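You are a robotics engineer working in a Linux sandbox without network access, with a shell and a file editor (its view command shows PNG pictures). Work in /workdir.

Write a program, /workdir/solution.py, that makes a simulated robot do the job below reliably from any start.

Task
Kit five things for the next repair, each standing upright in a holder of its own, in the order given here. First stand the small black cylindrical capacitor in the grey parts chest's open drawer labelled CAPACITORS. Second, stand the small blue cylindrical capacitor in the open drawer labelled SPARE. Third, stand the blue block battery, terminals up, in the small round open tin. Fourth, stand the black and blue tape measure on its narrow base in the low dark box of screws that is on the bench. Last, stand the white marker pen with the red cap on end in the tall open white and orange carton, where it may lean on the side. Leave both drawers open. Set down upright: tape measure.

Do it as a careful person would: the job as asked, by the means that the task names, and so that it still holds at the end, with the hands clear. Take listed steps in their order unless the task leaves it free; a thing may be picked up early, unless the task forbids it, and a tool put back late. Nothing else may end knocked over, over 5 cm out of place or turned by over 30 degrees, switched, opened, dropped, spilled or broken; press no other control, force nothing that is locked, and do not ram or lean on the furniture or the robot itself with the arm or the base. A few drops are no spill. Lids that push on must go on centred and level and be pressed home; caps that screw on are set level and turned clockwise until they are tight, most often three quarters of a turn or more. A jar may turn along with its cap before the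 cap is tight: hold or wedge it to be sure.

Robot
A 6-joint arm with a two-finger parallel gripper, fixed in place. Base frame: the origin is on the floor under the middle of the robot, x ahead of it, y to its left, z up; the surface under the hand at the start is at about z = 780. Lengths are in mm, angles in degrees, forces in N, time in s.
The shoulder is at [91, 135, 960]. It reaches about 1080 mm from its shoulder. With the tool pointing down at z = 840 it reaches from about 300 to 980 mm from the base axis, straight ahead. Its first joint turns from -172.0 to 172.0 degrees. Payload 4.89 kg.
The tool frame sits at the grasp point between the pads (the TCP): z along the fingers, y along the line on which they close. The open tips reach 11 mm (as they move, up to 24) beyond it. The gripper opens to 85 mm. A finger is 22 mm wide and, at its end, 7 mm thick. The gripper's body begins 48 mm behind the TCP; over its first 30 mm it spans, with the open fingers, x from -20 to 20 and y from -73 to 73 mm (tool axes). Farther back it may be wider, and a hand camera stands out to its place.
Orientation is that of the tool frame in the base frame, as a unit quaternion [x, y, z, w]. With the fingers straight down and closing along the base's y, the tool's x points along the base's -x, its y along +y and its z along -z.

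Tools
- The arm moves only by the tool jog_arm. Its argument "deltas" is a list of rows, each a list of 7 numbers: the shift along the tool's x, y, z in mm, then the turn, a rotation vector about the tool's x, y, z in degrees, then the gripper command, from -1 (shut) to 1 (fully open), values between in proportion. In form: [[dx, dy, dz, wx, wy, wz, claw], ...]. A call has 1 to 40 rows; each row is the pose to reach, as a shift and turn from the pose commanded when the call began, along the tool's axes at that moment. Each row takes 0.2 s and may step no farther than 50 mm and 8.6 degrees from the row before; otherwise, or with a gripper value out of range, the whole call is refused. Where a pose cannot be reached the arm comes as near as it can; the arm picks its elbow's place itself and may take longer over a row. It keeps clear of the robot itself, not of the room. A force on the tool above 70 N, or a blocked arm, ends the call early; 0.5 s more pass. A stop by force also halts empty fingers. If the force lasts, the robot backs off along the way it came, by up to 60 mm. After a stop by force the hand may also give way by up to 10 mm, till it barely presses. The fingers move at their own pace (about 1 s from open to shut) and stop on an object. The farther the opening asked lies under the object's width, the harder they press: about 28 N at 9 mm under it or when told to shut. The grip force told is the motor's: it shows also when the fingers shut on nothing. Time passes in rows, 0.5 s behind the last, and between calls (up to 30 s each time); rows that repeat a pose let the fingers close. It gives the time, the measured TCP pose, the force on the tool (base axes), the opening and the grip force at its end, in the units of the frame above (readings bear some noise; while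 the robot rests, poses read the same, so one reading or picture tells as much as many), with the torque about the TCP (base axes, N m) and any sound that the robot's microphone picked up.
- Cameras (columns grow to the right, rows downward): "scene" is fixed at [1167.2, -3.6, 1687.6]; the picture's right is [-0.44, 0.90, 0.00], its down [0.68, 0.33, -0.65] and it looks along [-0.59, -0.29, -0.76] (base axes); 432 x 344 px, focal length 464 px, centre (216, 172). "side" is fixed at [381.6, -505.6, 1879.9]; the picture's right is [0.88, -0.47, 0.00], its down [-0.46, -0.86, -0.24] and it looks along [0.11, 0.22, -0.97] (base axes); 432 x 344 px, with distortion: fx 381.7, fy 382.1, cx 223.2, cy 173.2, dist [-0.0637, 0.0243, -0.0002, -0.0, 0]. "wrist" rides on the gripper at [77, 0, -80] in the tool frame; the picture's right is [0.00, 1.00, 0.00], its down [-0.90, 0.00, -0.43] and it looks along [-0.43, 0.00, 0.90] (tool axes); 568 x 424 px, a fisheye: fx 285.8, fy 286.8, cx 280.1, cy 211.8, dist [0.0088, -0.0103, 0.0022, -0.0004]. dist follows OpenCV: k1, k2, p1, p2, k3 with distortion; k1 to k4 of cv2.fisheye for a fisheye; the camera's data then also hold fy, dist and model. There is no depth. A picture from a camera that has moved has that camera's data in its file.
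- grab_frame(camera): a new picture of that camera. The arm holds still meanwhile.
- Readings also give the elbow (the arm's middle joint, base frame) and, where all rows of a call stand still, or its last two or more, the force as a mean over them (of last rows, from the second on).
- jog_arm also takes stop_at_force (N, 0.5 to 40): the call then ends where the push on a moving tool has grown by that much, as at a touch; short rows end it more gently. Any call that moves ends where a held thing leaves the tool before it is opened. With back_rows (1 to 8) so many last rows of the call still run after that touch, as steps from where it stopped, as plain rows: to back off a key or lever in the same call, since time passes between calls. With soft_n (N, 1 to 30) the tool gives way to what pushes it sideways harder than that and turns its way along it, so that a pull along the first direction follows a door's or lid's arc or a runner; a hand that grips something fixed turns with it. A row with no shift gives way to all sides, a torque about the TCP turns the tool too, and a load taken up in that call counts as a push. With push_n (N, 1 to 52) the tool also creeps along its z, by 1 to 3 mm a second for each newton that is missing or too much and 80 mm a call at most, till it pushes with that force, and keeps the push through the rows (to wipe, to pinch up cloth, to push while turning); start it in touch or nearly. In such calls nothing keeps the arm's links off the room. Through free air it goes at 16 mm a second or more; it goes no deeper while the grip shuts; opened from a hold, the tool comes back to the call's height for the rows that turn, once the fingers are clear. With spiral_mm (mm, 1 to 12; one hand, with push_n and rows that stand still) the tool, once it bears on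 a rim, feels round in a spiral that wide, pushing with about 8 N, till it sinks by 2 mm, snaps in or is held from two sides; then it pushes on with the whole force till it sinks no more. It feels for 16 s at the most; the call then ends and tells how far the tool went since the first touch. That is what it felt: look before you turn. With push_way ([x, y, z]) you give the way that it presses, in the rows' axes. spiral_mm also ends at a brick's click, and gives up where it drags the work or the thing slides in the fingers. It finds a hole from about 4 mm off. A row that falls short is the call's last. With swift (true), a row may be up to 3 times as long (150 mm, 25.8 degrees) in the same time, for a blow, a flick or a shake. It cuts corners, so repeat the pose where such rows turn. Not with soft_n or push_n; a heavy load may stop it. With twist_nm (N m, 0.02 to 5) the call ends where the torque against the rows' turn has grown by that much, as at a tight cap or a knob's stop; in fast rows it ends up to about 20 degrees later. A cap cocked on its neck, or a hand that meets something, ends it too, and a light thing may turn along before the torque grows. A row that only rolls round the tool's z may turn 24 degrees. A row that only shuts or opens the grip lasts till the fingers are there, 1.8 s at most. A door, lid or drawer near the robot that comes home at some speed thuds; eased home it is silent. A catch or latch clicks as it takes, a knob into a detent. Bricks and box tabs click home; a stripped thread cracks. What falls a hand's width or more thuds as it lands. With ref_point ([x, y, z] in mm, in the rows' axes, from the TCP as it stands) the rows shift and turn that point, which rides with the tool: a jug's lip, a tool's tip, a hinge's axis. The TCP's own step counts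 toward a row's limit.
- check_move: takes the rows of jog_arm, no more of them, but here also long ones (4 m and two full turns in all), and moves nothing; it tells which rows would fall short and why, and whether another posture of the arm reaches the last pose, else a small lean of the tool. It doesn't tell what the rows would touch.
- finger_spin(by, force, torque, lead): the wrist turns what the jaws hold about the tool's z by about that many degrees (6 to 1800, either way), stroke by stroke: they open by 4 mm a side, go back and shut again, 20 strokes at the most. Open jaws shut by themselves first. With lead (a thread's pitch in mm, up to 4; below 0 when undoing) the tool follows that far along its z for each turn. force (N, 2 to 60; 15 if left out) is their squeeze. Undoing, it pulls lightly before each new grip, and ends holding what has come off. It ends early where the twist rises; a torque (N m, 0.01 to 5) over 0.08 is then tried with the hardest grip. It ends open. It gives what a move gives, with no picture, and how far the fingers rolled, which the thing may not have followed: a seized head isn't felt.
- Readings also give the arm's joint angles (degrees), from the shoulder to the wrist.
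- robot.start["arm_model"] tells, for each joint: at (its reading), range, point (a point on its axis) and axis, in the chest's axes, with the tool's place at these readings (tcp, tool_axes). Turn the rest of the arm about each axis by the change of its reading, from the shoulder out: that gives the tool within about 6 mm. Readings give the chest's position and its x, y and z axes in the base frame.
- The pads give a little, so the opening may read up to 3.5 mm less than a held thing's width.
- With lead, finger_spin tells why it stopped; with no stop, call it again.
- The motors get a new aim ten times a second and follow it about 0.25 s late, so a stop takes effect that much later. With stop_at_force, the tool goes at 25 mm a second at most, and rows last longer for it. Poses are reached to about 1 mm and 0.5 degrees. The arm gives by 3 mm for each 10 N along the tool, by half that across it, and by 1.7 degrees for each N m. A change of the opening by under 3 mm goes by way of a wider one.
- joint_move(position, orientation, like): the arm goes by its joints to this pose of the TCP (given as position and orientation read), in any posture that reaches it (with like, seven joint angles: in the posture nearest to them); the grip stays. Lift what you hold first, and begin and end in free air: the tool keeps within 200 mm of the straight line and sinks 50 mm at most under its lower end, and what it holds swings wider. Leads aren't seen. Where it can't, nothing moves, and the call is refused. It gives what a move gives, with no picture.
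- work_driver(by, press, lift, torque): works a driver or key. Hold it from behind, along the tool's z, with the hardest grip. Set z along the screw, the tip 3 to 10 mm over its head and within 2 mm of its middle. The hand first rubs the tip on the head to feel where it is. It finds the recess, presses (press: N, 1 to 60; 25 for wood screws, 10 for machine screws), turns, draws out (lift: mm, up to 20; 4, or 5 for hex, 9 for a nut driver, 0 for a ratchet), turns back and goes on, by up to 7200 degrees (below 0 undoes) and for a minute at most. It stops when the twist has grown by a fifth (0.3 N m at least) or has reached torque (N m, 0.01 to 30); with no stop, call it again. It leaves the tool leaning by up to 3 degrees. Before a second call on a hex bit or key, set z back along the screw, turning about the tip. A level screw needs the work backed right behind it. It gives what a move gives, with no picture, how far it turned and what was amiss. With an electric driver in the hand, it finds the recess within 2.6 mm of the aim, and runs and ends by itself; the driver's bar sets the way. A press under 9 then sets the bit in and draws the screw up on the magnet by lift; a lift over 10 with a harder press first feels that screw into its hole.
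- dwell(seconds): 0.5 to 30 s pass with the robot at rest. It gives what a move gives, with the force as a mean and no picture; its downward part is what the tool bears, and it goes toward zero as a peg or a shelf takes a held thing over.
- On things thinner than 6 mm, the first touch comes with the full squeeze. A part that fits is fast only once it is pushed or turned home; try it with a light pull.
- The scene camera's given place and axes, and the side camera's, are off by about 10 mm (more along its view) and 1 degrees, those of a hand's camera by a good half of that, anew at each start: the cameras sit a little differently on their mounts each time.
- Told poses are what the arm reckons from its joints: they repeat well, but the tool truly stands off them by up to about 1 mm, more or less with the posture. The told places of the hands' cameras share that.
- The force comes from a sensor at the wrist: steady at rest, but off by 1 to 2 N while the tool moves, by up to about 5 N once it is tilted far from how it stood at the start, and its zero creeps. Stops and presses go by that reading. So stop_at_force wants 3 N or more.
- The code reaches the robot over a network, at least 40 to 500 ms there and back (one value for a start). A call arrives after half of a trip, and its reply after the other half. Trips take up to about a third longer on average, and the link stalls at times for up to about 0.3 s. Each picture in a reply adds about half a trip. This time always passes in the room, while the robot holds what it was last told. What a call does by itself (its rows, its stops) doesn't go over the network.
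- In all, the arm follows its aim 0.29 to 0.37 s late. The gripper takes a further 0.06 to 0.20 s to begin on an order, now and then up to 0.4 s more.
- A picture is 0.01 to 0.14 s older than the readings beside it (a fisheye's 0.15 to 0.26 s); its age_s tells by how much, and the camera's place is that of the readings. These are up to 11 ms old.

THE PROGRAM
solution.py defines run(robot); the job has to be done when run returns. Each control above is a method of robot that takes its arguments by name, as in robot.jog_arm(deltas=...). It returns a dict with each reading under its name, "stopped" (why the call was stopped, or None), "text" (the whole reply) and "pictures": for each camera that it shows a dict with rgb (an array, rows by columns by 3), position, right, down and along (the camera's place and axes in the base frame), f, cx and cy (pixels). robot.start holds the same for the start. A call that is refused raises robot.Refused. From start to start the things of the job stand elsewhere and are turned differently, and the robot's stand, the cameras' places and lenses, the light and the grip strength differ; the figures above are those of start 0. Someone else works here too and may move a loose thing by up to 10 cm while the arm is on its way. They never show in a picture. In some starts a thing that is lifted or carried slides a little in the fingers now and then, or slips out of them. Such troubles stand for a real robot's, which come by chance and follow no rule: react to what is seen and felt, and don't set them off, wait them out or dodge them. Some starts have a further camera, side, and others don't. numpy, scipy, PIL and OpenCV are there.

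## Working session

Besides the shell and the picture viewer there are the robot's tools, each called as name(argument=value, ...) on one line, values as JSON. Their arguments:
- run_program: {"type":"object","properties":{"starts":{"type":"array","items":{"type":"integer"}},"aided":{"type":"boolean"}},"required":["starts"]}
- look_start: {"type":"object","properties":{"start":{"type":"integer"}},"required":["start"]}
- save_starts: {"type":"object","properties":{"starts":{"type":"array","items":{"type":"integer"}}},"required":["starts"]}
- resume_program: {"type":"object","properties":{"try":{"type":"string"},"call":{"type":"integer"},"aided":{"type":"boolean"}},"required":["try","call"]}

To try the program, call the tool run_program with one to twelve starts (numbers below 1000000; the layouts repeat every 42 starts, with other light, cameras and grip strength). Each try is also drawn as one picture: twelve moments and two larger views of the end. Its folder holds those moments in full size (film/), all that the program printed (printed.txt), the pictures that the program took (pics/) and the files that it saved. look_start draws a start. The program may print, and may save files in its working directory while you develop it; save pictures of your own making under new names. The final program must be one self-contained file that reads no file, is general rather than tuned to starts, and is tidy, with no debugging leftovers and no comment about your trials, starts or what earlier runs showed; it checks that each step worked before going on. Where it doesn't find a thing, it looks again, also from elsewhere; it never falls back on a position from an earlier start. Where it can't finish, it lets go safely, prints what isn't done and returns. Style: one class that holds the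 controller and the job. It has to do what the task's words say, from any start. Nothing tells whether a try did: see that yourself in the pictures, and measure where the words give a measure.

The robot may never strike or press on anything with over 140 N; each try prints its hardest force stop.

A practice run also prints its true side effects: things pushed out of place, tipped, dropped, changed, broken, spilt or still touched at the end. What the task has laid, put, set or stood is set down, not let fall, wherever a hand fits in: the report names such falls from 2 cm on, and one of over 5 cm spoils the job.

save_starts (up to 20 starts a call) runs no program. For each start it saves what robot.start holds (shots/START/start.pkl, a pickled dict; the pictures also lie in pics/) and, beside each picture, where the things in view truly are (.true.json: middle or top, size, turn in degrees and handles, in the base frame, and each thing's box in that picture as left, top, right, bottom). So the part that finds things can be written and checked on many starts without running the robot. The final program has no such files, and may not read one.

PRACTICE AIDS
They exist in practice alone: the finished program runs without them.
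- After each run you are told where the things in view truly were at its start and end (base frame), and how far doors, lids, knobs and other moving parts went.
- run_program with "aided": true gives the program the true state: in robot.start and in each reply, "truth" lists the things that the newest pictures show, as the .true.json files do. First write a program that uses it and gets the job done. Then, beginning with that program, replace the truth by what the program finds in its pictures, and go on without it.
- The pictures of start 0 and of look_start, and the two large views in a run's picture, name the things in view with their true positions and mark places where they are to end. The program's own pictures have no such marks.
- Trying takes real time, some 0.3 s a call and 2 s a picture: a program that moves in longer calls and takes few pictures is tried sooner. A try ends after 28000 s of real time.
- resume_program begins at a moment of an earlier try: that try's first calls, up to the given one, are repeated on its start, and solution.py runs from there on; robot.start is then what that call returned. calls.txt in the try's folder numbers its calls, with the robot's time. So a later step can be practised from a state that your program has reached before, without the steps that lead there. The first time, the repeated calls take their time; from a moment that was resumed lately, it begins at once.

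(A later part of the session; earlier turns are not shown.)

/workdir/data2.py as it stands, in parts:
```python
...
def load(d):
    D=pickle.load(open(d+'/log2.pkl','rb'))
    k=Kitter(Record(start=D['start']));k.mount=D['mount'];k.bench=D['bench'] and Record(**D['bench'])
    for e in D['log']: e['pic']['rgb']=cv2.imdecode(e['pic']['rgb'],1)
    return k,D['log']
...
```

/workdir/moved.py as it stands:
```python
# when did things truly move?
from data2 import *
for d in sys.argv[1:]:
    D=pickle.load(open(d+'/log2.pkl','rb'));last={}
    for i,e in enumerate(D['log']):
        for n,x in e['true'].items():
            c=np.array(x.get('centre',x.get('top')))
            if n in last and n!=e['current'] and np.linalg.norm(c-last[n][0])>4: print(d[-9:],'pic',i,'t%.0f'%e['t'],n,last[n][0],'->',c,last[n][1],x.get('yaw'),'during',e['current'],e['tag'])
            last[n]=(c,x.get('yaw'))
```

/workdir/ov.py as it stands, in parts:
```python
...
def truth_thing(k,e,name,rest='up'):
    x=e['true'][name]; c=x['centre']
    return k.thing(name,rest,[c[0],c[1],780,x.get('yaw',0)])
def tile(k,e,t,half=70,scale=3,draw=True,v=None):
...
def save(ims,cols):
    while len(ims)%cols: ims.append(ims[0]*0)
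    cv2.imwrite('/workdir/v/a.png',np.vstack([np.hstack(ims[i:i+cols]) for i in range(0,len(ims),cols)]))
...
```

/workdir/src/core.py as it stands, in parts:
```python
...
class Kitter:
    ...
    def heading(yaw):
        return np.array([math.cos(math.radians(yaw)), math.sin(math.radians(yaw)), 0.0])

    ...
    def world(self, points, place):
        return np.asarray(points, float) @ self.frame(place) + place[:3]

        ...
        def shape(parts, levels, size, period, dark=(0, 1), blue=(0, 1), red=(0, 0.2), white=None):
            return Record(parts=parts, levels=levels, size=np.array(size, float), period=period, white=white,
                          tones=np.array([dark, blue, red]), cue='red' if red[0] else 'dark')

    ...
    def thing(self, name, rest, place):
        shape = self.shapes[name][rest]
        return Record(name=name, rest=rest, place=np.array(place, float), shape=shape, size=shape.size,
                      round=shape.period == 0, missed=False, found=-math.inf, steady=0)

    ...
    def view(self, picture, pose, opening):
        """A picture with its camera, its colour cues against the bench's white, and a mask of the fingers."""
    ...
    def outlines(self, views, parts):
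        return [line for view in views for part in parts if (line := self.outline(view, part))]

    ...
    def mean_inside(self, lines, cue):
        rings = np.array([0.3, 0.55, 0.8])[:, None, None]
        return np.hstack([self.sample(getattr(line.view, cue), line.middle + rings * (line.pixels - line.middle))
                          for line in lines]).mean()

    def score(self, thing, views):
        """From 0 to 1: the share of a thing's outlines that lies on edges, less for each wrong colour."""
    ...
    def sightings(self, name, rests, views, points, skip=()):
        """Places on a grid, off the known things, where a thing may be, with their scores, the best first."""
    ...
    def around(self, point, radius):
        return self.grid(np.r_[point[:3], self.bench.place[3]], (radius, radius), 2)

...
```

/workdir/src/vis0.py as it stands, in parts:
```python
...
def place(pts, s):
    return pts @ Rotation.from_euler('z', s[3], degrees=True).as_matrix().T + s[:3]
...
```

```bash
cd /workdir && sed -n 760,1200p src/core.py
```

```text
            return None
        unmoved = best.rest == thing.rest and np.linalg.norm(best.place[:3] - thing.place[:3]) < 3
        vars(thing).update(vars(best))
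        if thing.rest in ('side', 'edge') and thing.name != 'marker':
            self.face_top(thing)
        thing.found, thing.steady = self.reading['time_s'], (steady + 1) * unmoved
        return views

    def best_sighting(self, thing, views, grounds):
        found = [sighting for ground in grounds
                 for sighting in self.sightings(thing.name, self.rests(thing), views, ground, [thing])]
        return max(found, key=lambda sighting: sighting.score, default=Record(score=0.0))

    def mind_neighbours(self):
        """Before the hand goes down: finds anew any thing near it that was missed, and then has the move replanned."""
        strays = [thing for thing in self.obstacles() if thing.missed and self.beside(thing, self.pose[:3]) < 300]
        for thing in strays:
            self.seek(thing)
        if strays:
            raise InterruptedError(f'the {strays[0].name} seemed to have moved')

    def face_top(self, thing):
        """Looks at a fallen thing from all sides and turns its heading away from its foot, the plainer end."""
        views = self.look_round(thing.place, self.yaws(thing.place, 90, thing.place[3]), 130)
        views = [view for view in views if self.score(thing, [view]) > 0.35]
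        best = self.best_sighting(thing, views, [self.around(thing.place, 40)])
        if best.score > 0.55:
            vars(thing).update(vars(best))
        if thing.rest != 'up' and thing.shape.period == 180:
            thing.place[3] += 180 * (self.plainness(thing, views, 1) > self.plainness(thing, views, -1))

    def plainness(self, thing, views, end):
        """How evenly dark or blue one end face of a lying thing is, from the views that face it."""
        length, width, height = thing.size
        across, up = np.meshgrid(*[np.linspace(-0.3, 0.3, 9)] * 2)
        face = self.world(np.dstack([0 * up + end * length / 2, across * width, (up + 0.5) * height]), thing.place)
        marks = []
        for view in views:
            if end * self.local(view.eye, thing.place)[0] > length / 2 + 0.25 * (view.eye[2] - thing.place[2]):
                pixels = self.project(view, face)
                grey = self.sample(view.grey, pixels)
                marks.append(self.sample(view.ink + view.blue, pixels).mean() - grey.std() / (grey.mean() + 1))
        return np.mean(marks) if marks else 0.6 + thing.shape.tones[1, 0]

    # Grasping

    def grasps(self, thing, plain=False):
        """Ways to take a thing: those from which it can be stood up, or if plain any from above."""
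        length, width, height = thing.size
        ways = []
        if thing.rest == 'up' or plain:
            depth = GRIP_HEIGHT[thing.name] if thing.rest == 'up' else max(3, height - 20)
            tilt = 0 if plain else self.drawer_tilt(thing)
            for yaw in self.yaws(thing.place, 10 if thing.round else 90 if plain else 180, thing.place[3]):
                span = width if abs(self.wrap(yaw - thing.place[3], 180)) < 45 else length
                if span < 75 and (span == width or thing.rest == 'up'):
                    ways.append(([0, 0, depth + tilt / 5], yaw, tilt, span, 0))
        else:
            marker = thing.name == 'marker'
            for yaw in self.yaws(thing.place, 180 if marker else 360, thing.place[3]):
                end = math.copysign(1, math.cos(math.radians(yaw - thing.place[3])))
                along = 49 if marker else max(10, length / 2.6) - length / 2
                for tilt, cost in ((-45, 0), (-38, 2), (-52, 2)) if marker else ((-52, 0), (-57, 1)):
                    lift = 2 + 11 * math.sin(math.radians(-tilt))
                    ways.append(([end * along, 0, lift], yaw, tilt, width, cost))
        options = []
        for aim, yaw, tilt, span, cost in ways:
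            for spare, tight in ((20, 0), (10, 5)):
                option = Record(aim=aim, turn=yaw - thing.place[3], tilt=tilt, width=span, opening=min(span + spare, 85),
                                cost=cost + tight + abs(yaw - self.bench.place[3]) / 60, leaning=tilt < -20)
                option.pose = self.grasp_pose(thing, option)
                options.append(option)
        return self.choose(options, lambda option: option.opening, [thing])

    def grasp_pose(self, thing, grasp):
        pose = np.r_[self.world(grasp.aim, thing.place), thing.place[3] + grasp.turn, grasp.tilt, 0]
        pose[:3] -= self.axes(pose)[:, 2] * self.tip(grasp.width)
        return pose

    def drawer_tilt(self, thing):
        """The least outward tilt with which the hand reaches over a thing's holder, if that is a drawer."""
        drawer = self.things[dict(STEPS)[thing.name]]
        if drawer.shape:
            return 0
        spot = self.world([-8, 0, 215], drawer.place)
        for tilt in range(0, 30, 5):
            if self.links(np.r_[spot, drawer.place[3], tilt, 0]) is not None:
                return tilt
        raise RuntimeError('the drawer is out of reach')

    def pick(self, thing, grasp):
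        """Takes hold of a thing, checking on the way down that it and its neighbours are where they were."""
        self.grip = grasp.opening
        self.travel(grasp.pose)
        views = [self.look()]
        if not self.confirm(thing, views):
            raise InterruptedError(f'the {thing.name} is not where it was')
        self.mind_neighbours()
        pose = self.grasp_pose(thing, grasp)
        self.move(self.at_height(pose, self.pose[2]))
        if self.creep(pose[2] + 50):
            raise InterruptedError('something is in the way of the hand')
        self.move(self.pose)
        views.append(self.look())
        if not self.confirm(thing, views[1:]):
            raise InterruptedError(f'the {thing.name} is not where it was')
        self.mind_neighbours()
        self.fit(thing, views, (1.5, 0.5))
        pose = self.grasp_pose(thing, grasp)
        self.move(self.at_height(pose, self.pose[2]))
        if self.creep(pose[2]):
            if self.pose[2] > pose[2] + 5:
                raise InterruptedError('something is in the way of the fingers')
            self.move(self.at_height(self.pose, self.pose[2] + 1.5))
        self.set_grip(0)
        if not -5 < self.reading['opening'] - grasp.width < 5:
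            self.set_grip(grasp.opening)
            raise InterruptedError(f'the fingers did not close on the {thing.name}')
        length, width, height = thing.size
        body = np.linspace(self.block(0, width, 0, height) - [length / 2, 0, 0],
                           self.block(0, width, 0, height) + [length / 2, 0, 0], 2 + int(length / 20)).reshape(-1, 3)
        end = math.copysign(length / 2, -grasp.aim[0] if thing.name == 'marker' else -1)
        points = (self.world([[0, 0, 0], [end, 0, height / 2], *body], thing.place) - self.pose[:3]) @ self.axes(self.pose)
        points[:, 1] -= points[0, 1]
        self.load = Record(thing=thing, grasp=grasp, width=self.reading['opening'], underside=points[0], foot=points[1],
                           cloud=np.unique(points[2:], axis=0))
        self.move(self.at_height(self.pose, self.pose[2] + 25), pace=0.3)

    # Setting down

    def placing(self, spot, yaw, raised, cost=0.0):
        """The option that sets the load on a spot, either as it was found or raised onto its foot."""
        load = self.load
        pose = np.r_[spot[:3], yaw, load.grasp.tilt + 90 * raised, 0]
        pose[:3] -= self.axes(pose) @ (load.foot if raised else load.underside)
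        return Record(pose=pose, spot=np.array(spot[:3]), cost=cost + abs(yaw - self.pose[3]) / 60)

    def carry(self, goal):
        """Takes the load to above a pose, low and as far as may be over empty bench, turning it on the way."""
        stops = np.vstack([self.strip(30).reshape(-1, 3)[:, :2], self.pose[:2], goal[:2]])
        costs = 0
        for end, weight in ((self.pose[:2], 1.0), (goal[:2], 1.5)):
            line = np.insert(np.linspace(stops, end, 16, axis=1), 2, BENCH, axis=2)
            risk = np.exp(-np.maximum(self.room(line), 0) / 30)
            costs = costs + weight * np.linalg.norm(stops - end, axis=1) * (0.12 + risk.mean(1)) + 100 * risk[:, 0]
        for stop in stops[np.argsort(costs)]:
            poses = self.route(np.r_[stop, self.pose[2:]], np.r_[stop, goal[2:]], goal)
            if self.reachable(poses):
                self.move(*poses, pace=0.6)
                return
        raise RuntimeError(f'there is no way to carry the {self.load.thing.name}')

    def lower(self, option, rest, ease, spare):
        """Feels the load down onto its spot, lets go and draws the hand up."""
        load, z = self.load, option.pose[2]
        self.move(self.at_height(option.pose, self.pose[2]))
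        touched = self.creep(z + 14, 5, 5) or self.creep(z - 8, 1.2, 4)
        if not touched or self.pose[2] > z + 18:
            raise InterruptedError(f'the {load.thing.name} did not come down on its place')
        if ease:
            self.move(self.at_height(self.pose, self.pose[2] + ease))
        self.load = None
        place = np.r_[option.spot, self.pose[3] - load.grasp.turn]
        vars(load.thing).update(vars(self.thing(load.thing.name, rest, place)))
        self.set_grip(load.grasp.width + spare)
        low = self.pose[2]
        if self.creep(low + 30):
            self.creep(low)
            self.set_grip(load.grasp.width + spare / 2)
            if self.creep(low + 30):
                raise RuntimeError('the fingers are caught')
        self.move(self.at_height(self.pose, low + 75), pace=0.4)

    def put_down(self, raised, accept=None):
        """Sets the load on a free spot of the bench, as it was found or raised onto its foot."""
        spots = self.strip(40).reshape(-1, 3)
        costs = np.linalg.norm(spots[:, :2] - self.pose[:2], axis=1) / 50 - np.minimum(self.room(spots), 90) / 5
        roomy = self.room(spots) > self.load.thing.size[0] / 2 + 15
        options = [self.placing(spots[i], yaw, raised, costs[i])
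                   for i in np.argsort(costs + 99 * ~roomy)[:min(roomy.sum(), 20)] for yaw in self.yaws(spots[i], 30)]
        option = self.choose(options, lambda _: self.load.width + 20, accept=accept)
        if option is None:
            raise RuntimeError('there is no free spot on the bench')
        self.carry(option.pose)
        self.look()
        self.mind_neighbours()
        try:
            self.lower(option, 'up' if raised else self.load.thing.rest, 0, 14)
        except InterruptedError:
            cell = (self.local(option.spot, self.bench.place)[:2] - self.bench.corner) / 4
            cv2.circle(self.bench.room, tuple(map(int, cell)), 16, 0, -1)
            raise

    def handy(self, option):
        """Whether the load, set down by an option, can be taken from there for the job."""
        load = self.load
        return self.grasps(self.thing(load.thing.name, load.thing.rest,
                                      np.r_[option.spot, option.pose[3] - load.grasp.turn])) is not None

    def put_in(self, holder):
        """Stands the load in its holder."""
        load = self.load
        if holder.shape:
            floor = [0, 0, 2.5]
            yaws = self.yaws(holder.place, holder.shape.period or 10, holder.place[3])
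        else:
            floor, yaws = [-8, 0, DRAWER_FLOOR], [holder.place[3]]
        option = self.choose([self.placing(self.world(floor, holder.place), yaw, load.grasp.leaning) for yaw in yaws],
                             lambda _: load.width + 6, [holder] if holder.shape else list(self.things.values()))
        if option is None:
            raise RuntimeError('the hand has no room at the holder')
        self.carry(option.pose - np.r_[35 * load.grasp.leaning * self.heading(option.pose[3]), 0, 0, 0])
        if holder.shape:
            before = holder.place[3]
            if not self.confirm(holder, [self.look()]):
                self.seek(holder)
                raise InterruptedError(f'the {holder.name} is not where it was')
            self.mind_neighbours()
            option = self.placing(self.world(floor, holder.place), option.pose[3] + holder.place[3] - before,
                                  load.grasp.leaning)
        self.lower(option, 'up', *RELEASE.get(load.thing.name, (0, 7)))

    def stands_in_drawer(self, thing):
        """Looks from two sides, if need be, whether a thing stands where it was set down."""
        turned = next((pose for yaw in (25, -25) if self.links(pose := self.pose + [0, 0, 0, yaw, 0, 0]) is not None),
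                      self.pose)
        for pose in (self.pose, turned):
            self.travel(pose)
            best = self.best_sighting(thing, [self.look()], [self.around(thing.place, 30)])
            if best.score > 0.45 and best.rest == 'up':
                return True
            self.grip = 85.0
        return False

    def stands_in_holder(self, thing, holder):
        """Finds a loose holder anew and looks whether the thing's colour shows in it."""
        filled = self.thing(holder.name, 'filled', holder.place)
        self.things[holder.name] = filled
        del self.things[thing.name]
        views = self.seek(filled) or []
        cue, least = TELLTALE[thing.name]
        inside = self.world(self.shapes[thing.name]['up'].parts[0], filled.place)
        if any(self.shows(view, inside, cue) > least for view in views):
            return True
        holder.place = filled.place
        self.things.update({thing.name: thing, holder.name: holder})
        return False

    # The job

    def stow(self, thing, holder):
        """One step of the job: gets a thing to stand in its holder, from wherever it is."""
        known = True
        for _ in range(16):
            try:
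                if not self.load:
                    if not known and self.seek(thing) is None:
                        if holder.shape and self.stands_in_holder(thing, holder):
                            return
                        raise RuntimeError(f'the {thing.name} is nowhere to be seen')
                    known = False
                    grasp = self.grasps(thing)
                    handy = grasp is not None
                    grasp = grasp or self.grasps(thing, plain=True)
                    if grasp is None:
                        raise RuntimeError(f'the hand has no room at the {thing.name}')
                    self.pick(thing, grasp)
                if not handy:
                    self.put_down(False, self.handy)
                    known = True
                elif grasp.leaning and thing.name != 'marker':
                    self.put_down(True)
                else:
                    self.put_in(holder)
                    if self.stands_in_holder(thing, holder) if holder.shape else self.stands_in_drawer(thing):
                        return
            except InterruptedError as trouble:
                print(f'Trying again: {trouble}.')
                self.creep(self.pose[2] + 30, force=20)
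        raise RuntimeError(f'the {thing.name} would not go in')

    def withdraw(self):
        """Sets down whatever is still in the hand and takes the hand clear."""
        for _ in range(3):
            try:
                if self.load:
                    self.put_down(False)
                self.travel(self.pose)
                return
            except (InterruptedError, RuntimeError, self.robot.Refused) as trouble:
                print(f'While withdrawing: {trouble}.')

    def run(self):
        left = list(STEPS)
        try:
            self.survey()
            while left:
                self.stow(*(self.things[name] for name in left[0]))
                print('Done: {} in {}.'.format(*left.pop(0)))
        except (InterruptedError, RuntimeError, self.robot.Refused) as trouble:
            print(f'Stopped: {trouble}. Not done: ' + '; '.join(f'{thing} in {holder}' for thing, holder in left) + '.')
        self.withdraw()


def run(robot):
    Kitter(robot).run()
```

```bash
cd /workdir && cat src/tail.py; cat build.sh; cat sum.sh; cat data2.py; cat ov.py; ls runs
```

```text
# ---- development tail ----
import pickle, sys, time, traceback
np.set_printoptions(suppress=True, precision=1, linewidth=190)
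DROP, ONLY = {}, None
#CONFIG


class Dev(Kitter):
    def __init__(self, robot):
        self.log, self.true, self.seen_true, self.carries = [], {}, {}, {}
        super().__init__(robot)
        self.note(robot.start)
        self.keep(robot.start['pictures']['wrist'], 'start')
        self.drop = dict(DROP)

    def note(self, r):
        if 'truth' not in r: return
        names = {'block battery': 'battery', 'small tin': 'tin', 'tape measure': 'tape measure', 'box of wood screws': 'screw box', 'marker pen': 'marker', 'light bulb box': 'carton', 'capacitors drawer': 'CAPACITORS', 'spare drawer': 'SPARE'}
        self.raw = r['truth']
        caps = [x for x in r['truth'] if x['name'] == 'capacitor']
        if len(caps) == 2: self.true['black capacitor'], self.true['blue capacitor'] = caps
        elif caps:
            k = [n for n in ('black capacitor', 'blue capacitor') if n in self.true]
            same = [n for n in k if self.true[n]['centre'] == caps[0]['centre']]
            if k and not same and getattr(self, 'current', '') in k: self.true[self.current] = caps[0]
        for x in r['truth']:
            if x['name'] in names and ('top' if 'drawer' in x['name'] else 'centre') in x: self.true[names[x['name']]] = x

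    def keep(self, p, tag):
        p = dict(p); p['rgb'] = cv2.imencode('.png', p['rgb'])[1]
        self.log.append(dict(tag=tag, pic=p, pose=self.pose.copy(), opening=self.reading['opening'], true=dict(self.true), t=self.reading['time_s'], cloud=self.load.cloud if self.load else None, current=getattr(self, 'current', ''),
                             things={k: (getattr(t, 'rest', None), t.place.copy(), t.size) for k, t in self.things.items()}))

    def err(self, name):
        t, x = self.things.get(name), self.true.get(name)
        if t is None or x is None: return ''
        c = np.array(x.get('centre', x.get('top')))
        per = t.shape.period if t.shape else 90
        return 'ERR %s %.1f tilt %s' % (t.place[:2] - c[:2], self.wrap(t.place[3] - x.get('yaw', 0), per) if per else 0, x.get('tilt'))

    def shoot(self):
        r = self.robot.grab_frame(camera='wrist')
        self.note(r)
        tag = '/'.join(f.name for f in traceback.extract_stack()[-4:-1] if f.name not in ('look', '<listcomp>'))
        self.keep(r['pictures']['wrist'], tag)
        print('  PIC', len(self.log) - 1, tag)
        return r['pictures']['wrist'], self.pose.copy(), self.reading['opening']

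    def send(self, poses, **kw):
        try:
            return super().send(poses, **kw)
        finally:
            r = self.reading; self.note(r)
            print('    t%.1f' % r['time_s'], sys._getframe(2).f_code.co_name, sys._getframe(1).f_code.co_name, self.pose, 'off', (self.pose - poses[-1])[:3], 'F', r['ft_force'], 'w', r['opening'], (r['stopped'] or '')[:50], [l for l in r['text'].split('\n') if 'hear' in l] or '')

    def sightings(self, name, rests, views, points, skip=()):
        f = super().sightings(name, rests, views, points, skip)
        u = []
        for t in f:
            if all(np.linalg.norm(t.place[:2] - o.place[:2]) > 5 or t.rest != o.rest for o in u): u.append(t)
        print('  SEE', name, len(views), ' | '.join('%s %s %.2f' % (t.rest, t.place[[0, 1, 3]].round(), t.score) for t in u[:3]))
        return f

    def confirm(self, thing, views):
        old = thing.place.copy()
        ok = super().confirm(thing, views)
        print('  CONFIRM', thing.name, ok, '%.2f' % self.score(thing, views), 'by', (thing.place - old)[[0, 1, 3]], self.err(thing.name))
        return ok

    def shows(self, view, points, cue):
        s = super().shows(view, points, cue); print('  SHOWS', cue, '%.3f' % s); return s

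    def word_length(self, views, drawer):
        s = super().word_length(views, drawer); print('  WORD', drawer, '%.2f' % s); return s

    def survey(self):
        super().survey()
        print('BENCH', self.bench.place, self.bench.length, 'MOUNT', self.mount)
        for k, t in self.things.items(): print('THING', k, t.place, '%.2f' % getattr(t, 'score', 0), self.err(k))

    def seek(self, thing):
        r = super().seek(thing)
        x = self.true.get(thing.name, {})
        print('SOUGHT', thing.name, thing.rest, thing.place, '%.2f' % getattr(thing, 'score', 0), 'NOT FOUND' if r is None else self.err(thing.name), x.get('centre'))
        return r

    def pick(self, thing, grasp):
        print('PICK', thing.name, thing.rest, grasp.pose, grasp.opening, 'gap %.1f' % self.gap(self.hand(grasp.opening) @ self.axes(grasp.pose).T + grasp.pose[:3], [thing]))
        super().pick(thing, grasp)

    def put_in(self, holder):
        name = self.load.thing.name
        self.practice(None, name) if self.drop.get(name) else super().put_in(holder)

    def plainness(self, thing, views, end):
        s = super().plainness(thing, views, end); print('  END', thing.name, thing.rest, end, '%.2f' % s); return s

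    def look(self):
        v = super().look()
        seen = [(t.name, self.score(t, [v])) for t in self.obstacles() if t.shape and self.in_sight(t, v)]
        print('  WATCH', ' '.join('%s %.2f%s' % (n[:7].replace(' ', '_'), s, '!' * int(s < 0.5)) for n, s in seen))
        return v

    def practice(self, goal, name):
        height, tilt, roll = self.drop[name].pop(0)
        spots = self.strip(40).reshape(-1, 3)
        s = spots[np.argmax(np.minimum(self.room(spots), 100) - np.linalg.norm(spots[:, :2] - self.pose[:2], axis=1) / 20)]
        self.carry(np.r_[s[:2], self.pose[2:]])
        self.move(np.r_[s[:2], BENCH + height, self.pose[3], self.pose[4] + tilt, roll])
        print('PRACTICE DROP', name)
        load, self.load = self.load, None
        self.set_grip(85)
        self.move(np.r_[s[:2], BENCH + 200, self.pose[3], 0, 0])
        load.thing.place[:2] = s[:2]
        raise InterruptedError('practice drop')

    def lower(self, option, rest, ease, spare):
        name = self.load.thing.name
        print('LOWER', name, option.pose)
        super().lower(option, rest, ease, spare)
        if self.true:
            r = self.robot.grab_frame(camera='wrist'); self.note(r)
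            print('AFTER', [(n[:7], self.true[n].get('centre', self.true[n].get('top')), self.true[n].get('tilt')) for n in (name, dict(STEPS)[name]) if n in self.true])

    def stow(self, thing, holder):
        self.current = thing.name
        if ONLY and thing.name not in ONLY: return
        super().stow(thing, holder)
        print('TRUE', self.true.get(thing.name, ''))


def run(robot):
    job = Dev(robot)
    try:
        job.run()
    except Exception:
        traceback.print_exc(file=sys.stdout)
    finally:
        pickle.dump(dict(log=job.log, mount=job.mount, bench=job.bench and vars(job.bench), start={k: v for k, v in robot.start.items() if k != 'pictures'}), open('log2.pkl', 'wb'))
        print('cpu', time.process_time())
        print('\n' * 2600 + '.')
#!/bin/bash
# ./build.sh [python config line]  -> development build;  ./build.sh final -> the program alone
cd /workdir
if [ "$1" = final ]; then cp src/core.py solution.py; else cat src/core.py src/tail.py | sed "s/^#CONFIG/$1/" > solution.py; fi
python3 -m py_compile solution.py && wc -l solution.py
#!/bin/bash
# one-line-per-event summary of tries
for d in "$@"; do echo "== $d"; grep -E "^(SOUGHT|Stopped|Trying|While|Traceback|[A-Za-z]*Error|AFTER|PICK)|CONFIRM.*False|CONFIRM.*True 0\.[0-6]|SHOWS blue 0.0[0-4]| END |hear" $d/printed.txt | grep -vE "^SOUGHT.*filled.* (0\.[789]|1\.0)" | python3 -c "
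import sys,re
out=[]
for l in sys.stdin:
    l=re.sub(' +',' ',l.strip())
    if l.startswith('AFTER'):
        a=eval(l[6:]);z={'tin':799,'screw b':806,'carton':839}
        bad=[x for x in a if x[0] in z and (abs(x[1][2]-z[x[0]])>1 or (x[2] or 0)>2)]
        if bad: out.append('LIFTED '+str(a))
        continue
    if l.startswith('PICK'):
        g=float(l.split()[-1]);p=re.search(r'\[(.*)\]',l).group(1).split()
        out.append('P:%s/%s/%s%s'%(l.split()[1][:4],l.split('[')[0].split()[-1],p[4].rstrip('.'),' gap%g'%g if g<8 else ''));continue
    out.append('\n '+l.replace('Trying again: the','!').replace(' out of the fingers.','')[:120])
print(' '.join(out))"; python3 moved.py $d; done
import sys; sys.path.insert(0,'/workdir/src')
from core import *
import pickle,glob
np.set_printoptions(suppress=True, precision=2, linewidth=190)
def load(d):
    D=pickle.load(open(d+'/log2.pkl','rb'))
    k=Kitter(Record(start=D['start']));k.mount=D['mount'];k.bench=D['bench'] and Record(**D['bench'])
    for e in D['log']: e['pic']['rgb']=cv2.imdecode(e['pic']['rgb'],1)
    return k,D['log']
def view(k,e):
    k.load=Record(cloud=e['cloud'],thing=None) if e['cloud'] is not None else None
    v=k.view(e['pic'],e['pose'],e['opening']);k.load=None
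    return v
def restore(k,e):
    k.things={n:(k.thing(n,r,p) if r else k.fixture(p,s)) for n,(r,p,s) in e['things'].items()};k.pose=e['pose'].copy()
if __name__=='__main__':
    d,cols,scale=sys.argv[1],int(sys.argv[2]),float(sys.argv[3]);k,L=load(d);ims=[]
    for a in sys.argv[4:]:
        r=[int(x) for x in a.split('-')]
        for i in range(r[0],min(r[-1]+1,len(L))):
            im=cv2.resize(L[i]['pic']['rgb'][...,::-1],None,fx=scale,fy=scale,interpolation=cv2.INTER_AREA if scale<1 else cv2.INTER_CUBIC)
            cv2.putText(im,f"{i} {L[i]['tag'][-24:]}",(4,14),0,.45,(0,255,255),1);ims.append(im)
    while len(ims)%cols: ims.append(ims[0]*0)
    cv2.imwrite('/workdir/v/a.png',np.vstack([np.hstack(ims[i:i+cols]) for i in range(0,len(ims),cols)]))
# overlay of a thing (truth-placed) on logged pictures:  ov.py run name scale half idx...
from data2 import *
def truth_thing(k,e,name,rest='up'):
    x=e['true'][name]; c=x['centre']
    return k.thing(name,rest,[c[0],c[1],780,x.get('yaw',0)])
def tile(k,e,t,half=70,scale=3,draw=True,v=None):
    v=v or view(k,e)
    c=k.project(v,t.place[:3]+[0,0,t.size[2]/2])
    im=cv2.copyMakeBorder(e['pic']['rgb'][...,::-1],300,300,300,300,0)
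    x0,y0=int(c[0])-half,int(c[1])-half
    x0=min(max(x0,-300),568+300-2*half);y0=min(max(y0,-300),424+300-2*half)
    im=cv2.resize(im[y0+300:y0+300+2*half,x0+300:x0+300+2*half],None,fx=scale,fy=scale,interpolation=cv2.INTER_CUBIC)
    if draw:
        for l in k.outlines([v],[k.world(p,t.place) for p in t.shape.parts]):
            for p in l.pixels: cv2.circle(im,tuple(np.int32((p-[x0,y0]+.5)*scale)),1,(0,255,0),-1)
    return im
def save(ims,cols):
    while len(ims)%cols: ims.append(ims[0]*0)
    cv2.imwrite('/workdir/v/a.png',np.vstack([np.hstack(ims[i:i+cols]) for i in range(0,len(ims),cols)]))
if __name__=='__main__':
    k,L=load(sys.argv[1]);name=sys.argv[2];ims=[]
    for a in sys.argv[5:]:
        e=L[int(a)];t=truth_thing(k,e,name);print(a,e['tag'],'%.2f'%k.score(t,[view(k,e)]))
        ims.append(tile(k,e,t,int(sys.argv[4]),float(sys.argv[3])))
    save(ims,3)
003_start0
004_start0
004_start1
004_start5
005_start10
005_start2
005_start3
005_start4
005_start6
005_start7
005_start8
005_start9
006_start0
006_start1
007_start0
008_start0
008_start1
009_start2
009_start3
010_start0
010_start4
010_start5
010_start6
011_start6
012_start6
013_start6
014_start6
015_start11
015_start13
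015_start19
015_start20
015_start26
015_start4
015_start5
015_start6
```

```bash
cd /workdir && grep -v '^$' runs/015_start20/printed.txt | cut -c1-200 | head -70; python3 data2.py runs/015_start20 4 0.8 0-3 9-16
```

```text
    t4.3 travel move [ 240.  -415.6 1160.2  -60.   -15.     0. ] off [-0.1  0.1  0.2] F [-0.1, 0.1, 0.8] w 85.0  
  PIC 1 run/survey/survey
    t7.4 travel move [ 434.9 -202.9 1160.2  -25.1  -14.8    0.1] off [-0.1 -0.   0.2] F [-0.3, -0.6, 0.5] w 85.0  
  PIC 2 run/survey/survey
    t10.5 travel move [ 472.4   83.4 1160.    10.   -15.1   -0. ] off [-0.4  0.  -0. ] F [0.0, -0.9, -0.3] w 85.0  
  PIC 3 run/survey/survey
    t13.8 travel move [ 807.    21.6 1060.   -20.4  -10.1   -0. ] off [-0.   0.4  0. ] F [-0.2, -0.6, 0.4] w 85.0  
  PIC 4 survey/survey/sweep
    t17.1 travel move [ 650.8   21.9 1039.8  -75.5    0.    -0. ] off [ 0.1  0.2 -0.2] F [0.4, -0.3, -0.1] w 85.0  
  PIC 5 survey/survey/sweep
    t20.0 travel move [ 690.5 -177.2 1039.9  -45.5  -24.9    0.1] off [-0.1  0.2 -0.1] F [-0.9, -0.1, 0.5] w 85.0  
  PIC 6 survey/survey/sweep
    t22.8 travel move [ 520.4 -162.4 1060.2  -45.6    9.9   17.8] off [0.1 0.  0.2] F [-0.2, -0.4, 0.6] w 85.0  
  PIC 7 survey/survey/sweep
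    t26.1 travel move [ 532.2 -332.8 1049.8   -5.5  -24.9    0. ] off [ 0.   0.3 -0.2] F [-0.7, -0.9, 0.2] w 85.0  
  PIC 8 survey/survey/sweep
    t30.1 travel move [ 347.9 -303.7 1060.2  -85.5  -10.1  -15. ] off [0.1 0.3 0.2] F [0.2, 0.8, 0.1] w 85.0  
  PIC 9 survey/survey/sweep
    t33.0 travel move [ 352.6 -467.3 1040.2  -45.6  -20.1    0.1] off [-0.1  0.1  0.2] F [-1.1, -0.3, 0.3] w 85.0  
  PIC 10 survey/survey/sweep
    t35.7 travel move [ 493.  -609.9 1050.3  -45.5   10.     0. ] off [0.2 0.2 0.3] F [-0.6, 0.2, -0.1] w 85.0  
  PIC 11 run/survey/survey
    t38.1 travel move [ 613.8 -533.4 1049.9  -45.5    5.     0.1] off [ 0.1 -0.1 -0.1] F [-0.9, 0.2, 0.7] w 85.0  
  PIC 12 run/survey/survey
  SEE chest 2 up [ 787. -472.  -44.] 0.44 | up [ 789. -435.  123.] 0.38 | up [ 769. -472.  -32.] 0.32
    t43.0 travel move [ 692.4 -413.8 1060.2  -45.6   10.1    0. ] off [-0.1 -0.1  0.2] F [-0.5, -0.1, -0.1] w 85.0  
  PIC 13 survey
  WATCH 
  SEE chest 2 up [ 900. -358.  -46.] 0.45 | up [ 637. -701.  -45.] 0.43 | up [ 857. -398.  -45.] 0.42
    t46.0 travel move [ 792.1 -315.3 1060.2  -45.3   10.     0. ] off [-0.3  0.4  0.2] F [-0.6, -0.1, 0.6] w 85.0  
  PIC 14 survey
  WATCH 
  SEE chest 2 up [ 945. -311.  -47.] 0.41 | up [ 850. -392.  -46.] 0.37 | up [ 848. -388.  -44.] 0.35
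    t48.9 travel move [ 892.3 -217.4 1060.   -45.3   10.     0. ] off [0.  0.1 0. ] F [-0.2, 0.0, 0.1] w 85.0  
  PIC 15 survey
  WATCH 
  SEE chest 2 up [1032. -307.   66.] 0.48 | up [1078. -326.   67.] 0.47 | up [1012. -292.   67.] 0.45
Stopped: the two open drawers were not found. Not done: black capacitor in CAPACITORS; blue capacitor in SPARE; battery in tin; tape measure in screw box; marker in carton.
    t50.8 travel move [ 892.3 -217.4 1060.1  -45.3   10.     0.1] off [ 0.  -0.   0.1] F [-0.4, 0.4, 0.5] w 85.0  
cpu 4.822459859
.
```

View /workdir/v/a.png

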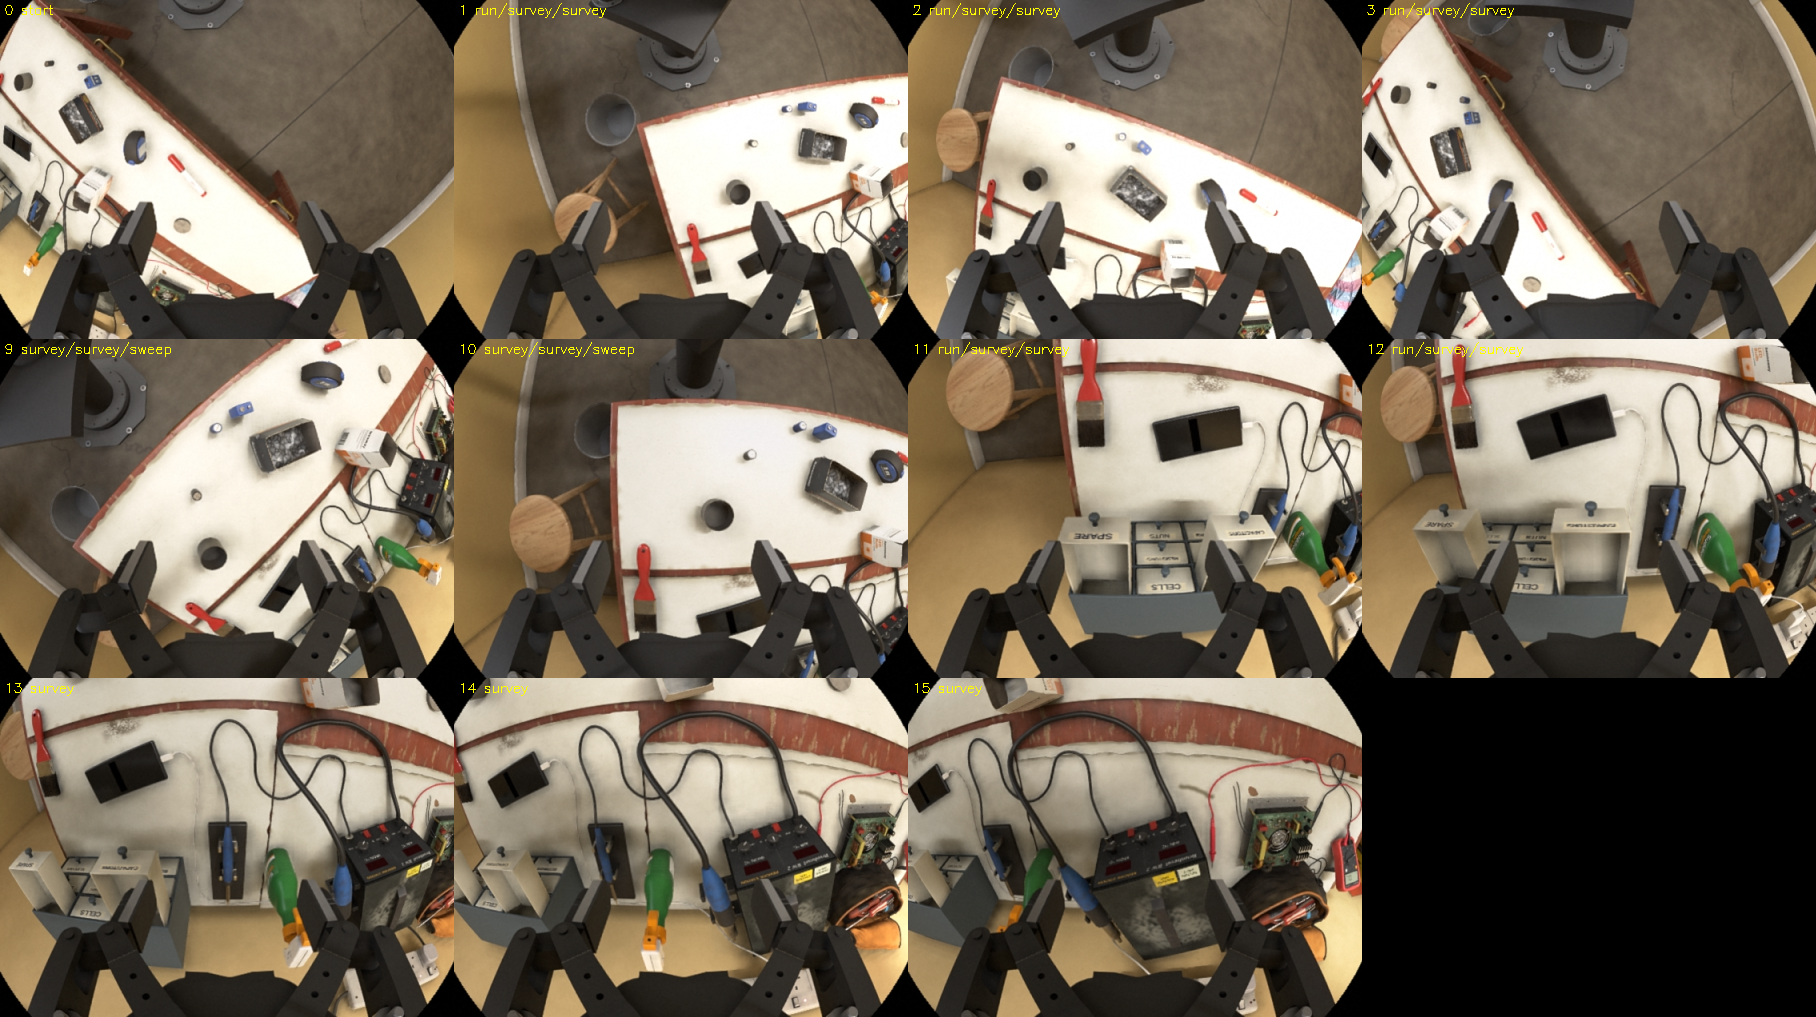

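```bash
cd /workdir && cat > t12.py <<'EOF'
from ov import *
import sys
ims=[]
for d in sorted(glob.glob('runs/01[05]_*')+glob.glob('runs/00[89]_*')):
    try: k,L=load(d)
    except Exception as ex: print(d,ex); continue
    back=[e for e in L if e['tag'].endswith('survey/survey') and abs(e['pose'][2]-1050)<3][:2]
    if len(back)<2: continue
    vs=[view(k,e) for e in back]
    tr=back[-1]['true']
    print(d, 'bench',k.bench.place,k.bench.length, tr.get('SPARE'),)
    inward=k.bench.place[3]
    under=np.mean([v.eye for v in vs],axis=0)+300*k.heading(inward)
    ch=k.sightings('chest',['up'],vs,k.around(np.r_[under[:2],780],260))
    for c in ch[:2]:
        main=k.outlines(vs,[k.world(c.shape.parts[0],c.place)])
        print('   ',c.place,'%.2f'%c.score,[round(float(k.mean_inside(main,cue)),2) for cue in ('dark','blue','red')],[len(l.points) for l in main])
EOF
python3 t12.py
```

```text
runs/008_start0 bench [ 675.33 -122.91  780.    -44.  ] 965.4901095359895 {'name': 'spare drawer', 'top': [629.0, -672.0, 900.0], 'size': [76.0, 96.0], 'yaw': -135.0}
    [ 788.47 -697.68  780.    -45.13] 0.81 [0.6, 0.11, 0.0] [36, 27]
    [ 788.78 -697.56  780.    -45.3 ] 0.78 [0.59, 0.11, 0.0] [36, 27]
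runs/008_start1 bench [ 534.69 -202.95  780.    -45.5 ] 864.754260966291 {'name': 'spare drawer', 'top': [523.0, -707.0, 900.0], 'size': [76.0, 96.0], 'yaw': -135.0}
    [ 681.68 -733.05  780.    -45.07] 0.80 [0.62, 0.15, 0.0] [33, 25]
    [ 680.37 -731.34  780.    -45.03] 0.80 [0.62, 0.15, 0.0] [33, 25]
runs/009_start2 bench [ 666.21 -125.23  780.    -44.5 ] 979.0834105974601 {'name': 'spare drawer', 'top': [629.0, -672.0, 900.0], 'size': [76.0, 96.0], 'yaw': -135.0}
    [ 786.32 -693.59  780.    -45.05] 0.82 [0.63, 0.14, 0.0] [33, 28]
    [ 788.03 -694.91  780.    -44.93] 0.80 [0.63, 0.14, 0.0] [33, 28]
runs/009_start3 bench [ 585.74 -151.74  780.    -45.  ] 913.7829714197961 {'name': 'spare drawer', 'top': [559.0, -672.0, 900.0], 'size': [76.0, 96.0], 'yaw': -135.0}
    [ 717.29 -695.94  780.    -44.83] 0.84 [0.63, 0.14, 0.0] [31, 28]
    [ 717.48 -695.55  780.    -44.64] 0.84 [0.63, 0.14, 0.0] [31, 28]
runs/010_start0 bench [ 675.33 -122.91  780.    -44.  ] 965.4901095359895 {'name': 'spare drawer', 'top': [629.0, -672.0, 900.0], 'size': [76.0, 96.0], 'yaw': -135.0}
    [ 787.26 -698.99  780.    -45.92] 0.81 [0.6, 0.11, 0.0] [36, 26]
    [ 789.84 -697.43  780.    -45.39] 0.76 [0.59, 0.11, 0.0] [36, 26]
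runs/010_start5 bench [ 689.3  -196.19  780.    -45.  ] 974.7424757997071 {'name': 'spare drawer', 'top': [629.0, -743.0, 900.0], 'size': [76.0, 96.0], 'yaw': -135.0}
    [ 788.89 -767.12  780.    -44.97] 0.74 [0.62, 0.14, 0.0] [35, 29]
    [ 788.99 -767.56  780.    -45.  ] 0.74 [0.62, 0.14, 0.0] [35, 29]
runs/010_start6 bench [ 668.56 -121.33  780.    -45.5 ] 957.6442415317821 {'name': 'spare drawer', 'top': [629.0, -672.0, 900.0], 'size': [76.0, 96.0], 'yaw': -135.0}
    [ 786.18 -694.15  780.    -45.12] 0.75 [0.63, 0.16, 0.0] [33, 23]
    [ 787.74 -695.61  780.    -44.63] 0.74 [0.62, 0.16, 0.0] [33, 23]
runs/015_start11 bench [ 626.64 -105.33  780.    -45.5 ] 1028.398123902208 {'name': 'spare drawer', 'top': [559.0, -672.0, 900.0], 'size': [76.0, 96.0], 'yaw': -135.0}
    [ 718.61 -698.03  780.    -45.07] 0.76 [0.61, 0.17, 0.0] [30, 24]
    [ 719.38 -697.09  780.    -44.95] 0.74 [0.61, 0.17, 0.0] [30, 24]
runs/015_start13 bench [ 676.42 -193.07  780.    -45.  ] 1000.5482416764864 {'name': 'spare drawer', 'top': [629.0, -743.0, 900.0], 'size': [76.0, 96.0], 'yaw': -135.0}
    [ 785.11 -764.64  780.    -45.03] 0.79 [0.62, 0.14, 0.0] [34, 29]
    [ 787.75 -766.27  780.    -45.  ] 0.77 [0.62, 0.14, 0.0] [34, 29]
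runs/015_start19 bench [ 627.31 -108.43  780.    -45.5 ] 1029.7294954756874 {'name': 'spare drawer', 'top': [559.0, -672.0, 900.0], 'size': [76.0, 96.0], 'yaw': -135.0}
    [ 714.42 -697.08  780.    -45.62] 0.73 [0.65, 0.15, 0.0] [27, 24]
    [ 716.   -696.96  780.    -44.63] 0.71 [0.65, 0.15, 0.0] [27, 24]
runs/015_start20 bench [ 633.46 -156.38  780.    -45.5 ] 1056.4875654594598 {'name': 'spare drawer', 'top': [559.0, -743.0, 900.0], 'size': [76.0, 96.0], 'yaw': -135.0}
    [ 786.62 -472.35  780.    -43.77] 0.44 [0.56, 0.04, 0.04] [24, 39]
    [ 789.29 -435.49  780.    122.67] 0.38 [0.49, 0.04, 0.03] [31, 36]
runs/015_start26 bench [ 661.55 -218.2   780.    -45.5 ] 1041.5580824922363 {'name': 'spare drawer', 'top': [594.0, -778.0, 900.0], 'size': [76.0, 96.0], 'yaw': -135.0}
    [ 753.23 -803.59  780.    -44.63] 0.83 [0.59, 0.14, 0.0] [31, 31]
    [ 752.42 -802.63  780.    -44.98] 0.83 [0.59, 0.14, 0.0] [31, 31]
runs/015_start4 bench [624.42 -99.58 780.   -45.5 ] 1027.786561084021 {'name': 'spare drawer', 'top': [559.0, -672.0, 900.0], 'size': [76.0, 96.0], 'yaw': -135.0}
    [ 718.06 -695.87  780.    -44.63] 0.77 [0.61, 0.15, 0.0] [27, 21]
    [ 707.57 -706.19  780.    -45.07] 0.61 [0.61, 0.15, 0.0] [27, 20]
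runs/015_start5 bench [ 688.3  -197.19  780.    -45.  ] 977.5709029244533 {'name': 'spare drawer', 'top': [629.0, -743.0, 900.0], 'size': [76.0, 96.0], 'yaw': -135.0}
    [ 785.36 -766.71  780.    -45.33] 0.75 [0.63, 0.14, 0.0] [35, 29]
    [ 786.99 -766.85  780.    -45.  ] 0.74 [0.62, 0.14, 0.0] [35, 29]
runs/015_start6 bench [ 670.27 -124.06  780.    -45.5 ] 956.2624287760867 {'name': 'spare drawer', 'top': [629.0, -672.0, 900.0], 'size': [76.0, 96.0], 'yaw': -135.0}
    [ 788.19 -695.82  780.    -45.07] 0.73 [0.62, 0.15, 0.0] [32, 23]
    [ 786.86 -696.94  780.    -45.33] 0.73 [0.62, 0.15, 0.0] [32, 23]
```

```bash
cd /workdir && grep -E "^(THING|PICK|SOUGHT|Trying|Stopped|Done|  SEE|  CONF|  PIC)" runs/015_start5/printed.txt | cut -c1-170 | sed -n 12,75p; cat > t13.py <<'EOF'
from ov import *
k,L=load('runs/015_start5')
t=k.thing('black capacitor','up',[802,-339,780,0]);ims=[]
for e in L[1:11]:
    v=view(k,e)
    print(e['tag'],'%.2f'%k.score(t,[v]),'%.2f'%k.score(truth_thing(k,L[10],'black capacitor'),[v]), np.linalg.norm(v.eye-t.place[:3]).round(), np.linalg.norm(v.eye-truth_thing(k,L[10],'black capacitor').place[:3]).round())
    ims.append(tile(k,e,t,30,3,v=v))
for e in L[1:11]:
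    ims.append(tile(k,e,truth_thing(k,L[10],'black capacitor'),30,3))
save(ims,10)
EOF
python3 t13.py
```

```text
  PIC 12 run/survey/survey
  SEE chest 2 up [ 785. -767.  -45.] 0.75 | up [ 810. -393.   45.] 0.45 | up [ 707. -701.  -45.] 0.43
  SEE knob 2 up [ 582. -696.  -45.] 0.88 | up [ 717. -561.  -45.] 0.84 | up [ 703. -629.  -45.] 0.64
  SEE black capacitor 10 up [ 802. -339.  -45.] 0.79 | up [ 472. -163.  -45.] 0.72 | up [ 657. -229.  -45.] 0.59
  SEE blue capacitor 10 up [ 336. -366.  -45.] 0.97 | up [ 395. -372.  -45.] 0.67 | up [ 383. -370.  -45.] 0.63
  SEE battery 10 up [ 390. -372.   -7.] 0.97 | up [ 393. -367.   85.] 0.67 | up [ 384. -371.   -1.] 0.66
  SEE tin 10 up [ 529. -322.  -45.] 0.97 | up [ 661. -247.  -45.] 0.62 | up [ 613. -302.  -45.] 0.55
  SEE tape measure 10 up [ 551. -187.  -19.] 0.95 | up [ 626. -305.  -38.] 0.61 | up [ 665. -260.  -42.] 0.56
  SEE screw box 10 up [ 645. -281.   49.] 0.97 | up [ 639. -280.   42.] 0.71 | up [ 637. -291.   48.] 0.66
  SEE marker 10 side [664. -72. 158.] 0.97 | side [ 490. -634.  -31.] 0.69 | side [ 468. -621.  -19.] 0.49
  SEE carton 10 up [ 777. -165.  -36.] 0.93 | up [1122.  -24.  -52.] 0.66 | up [1096.  -37.  -27.] 0.56
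THING chest [ 785.4 -766.7  780.   -45.3] 0.00 
THING SPARE [ 628.  -743.   780.   -45.3] 0.00 ERR [-1. -0.] -0.3 tilt None
THING ('SPARE', 'wall', 0) [ 587.2 -701.8  780.   -45.3] 0.00 
THING ('SPARE', 'wall', -43) [ 597.4 -773.3  780.   -45.3] 0.00 
THING ('SPARE', 'wall', 43) [ 658.6 -712.8  780.   -45.3] 0.00 
THING CAPACITORS [ 763.  -608.3  780.   -45.3] 0.00 ERR [-1.  -0.3] -0.3 tilt None
THING ('CAPACITORS', 'wall', 0) [ 722.2 -567.1  780.   -45.3] 0.00 
THING ('CAPACITORS', 'wall', -43) [ 732.4 -638.6  780.   -45.3] 0.00 
THING ('CAPACITORS', 'wall', 43) [ 793.5 -578.1  780.   -45.3] 0.00 
THING ('back of the bench', -1) [  280.7 -1223.4   780.    -45.3] 0.00 
THING ('back of the bench', 1) [1247.9 -267.3  780.   -45.3] 0.00 
THING tin [ 529.4 -322.   780.   -45. ] 0.97 ERR [-0.6 -0. ] 0.0 tilt 0
THING battery [ 389.5 -371.7  780.    -6.7] 0.97 ERR [-0.5  0.3] 1.3 tilt 0
THING marker [663.7 -72.1 780.  158.4] 0.97 ERR [-1.3 -1.1] 0.4 tilt 0
THING screw box [ 645.5 -281.   780.    49.5] 0.97 ERR [-1.5  1. ] 0.5 tilt 0
THING blue capacitor [ 335.6 -366.2  780.   -45. ] 0.97 ERR [-1.4 -0.2] 0.0 tilt 0
THING tape measure [ 551.3 -187.3  780.   -19.2] 0.95 ERR [-0.7  0.7] -0.2 tilt 1
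THING carton [ 776.7 -165.3  780.   -35.9] 0.93 ERR [-2.3 -0.3] 3.1 tilt 0
THING black capacitor [ 802.4 -338.9  780.   -45. ] 0.79 ERR [ 329.4 -175.9] 0.0 tilt 0
Stopped: the hand has no room at the black capacitor. Not done: black capacitor in CAPACITORS; blue capacitor in SPARE; battery in tin; tape measure in screw box; marker 
run/survey/survey 0.79 0.75 751.0 571.0
run/survey/survey 0.91 0.02 644.0 472.0
run/survey/survey 0.87 1.00 728.0 522.0
survey/survey/sweep 0.62 0.00 477.0 487.0
survey/survey/sweep 0.79 0.84 515.0 427.0
survey/survey/sweep 0.72 0.52 391.0 425.0
survey/survey/sweep 0.82 0.85 477.0 336.0
survey/survey/sweep 0.75 0.48 437.0 421.0
survey/survey/sweep 0.78 0.39 543.0 378.0
survey/survey/sweep 0.73 0.59 541.0 456.0
```

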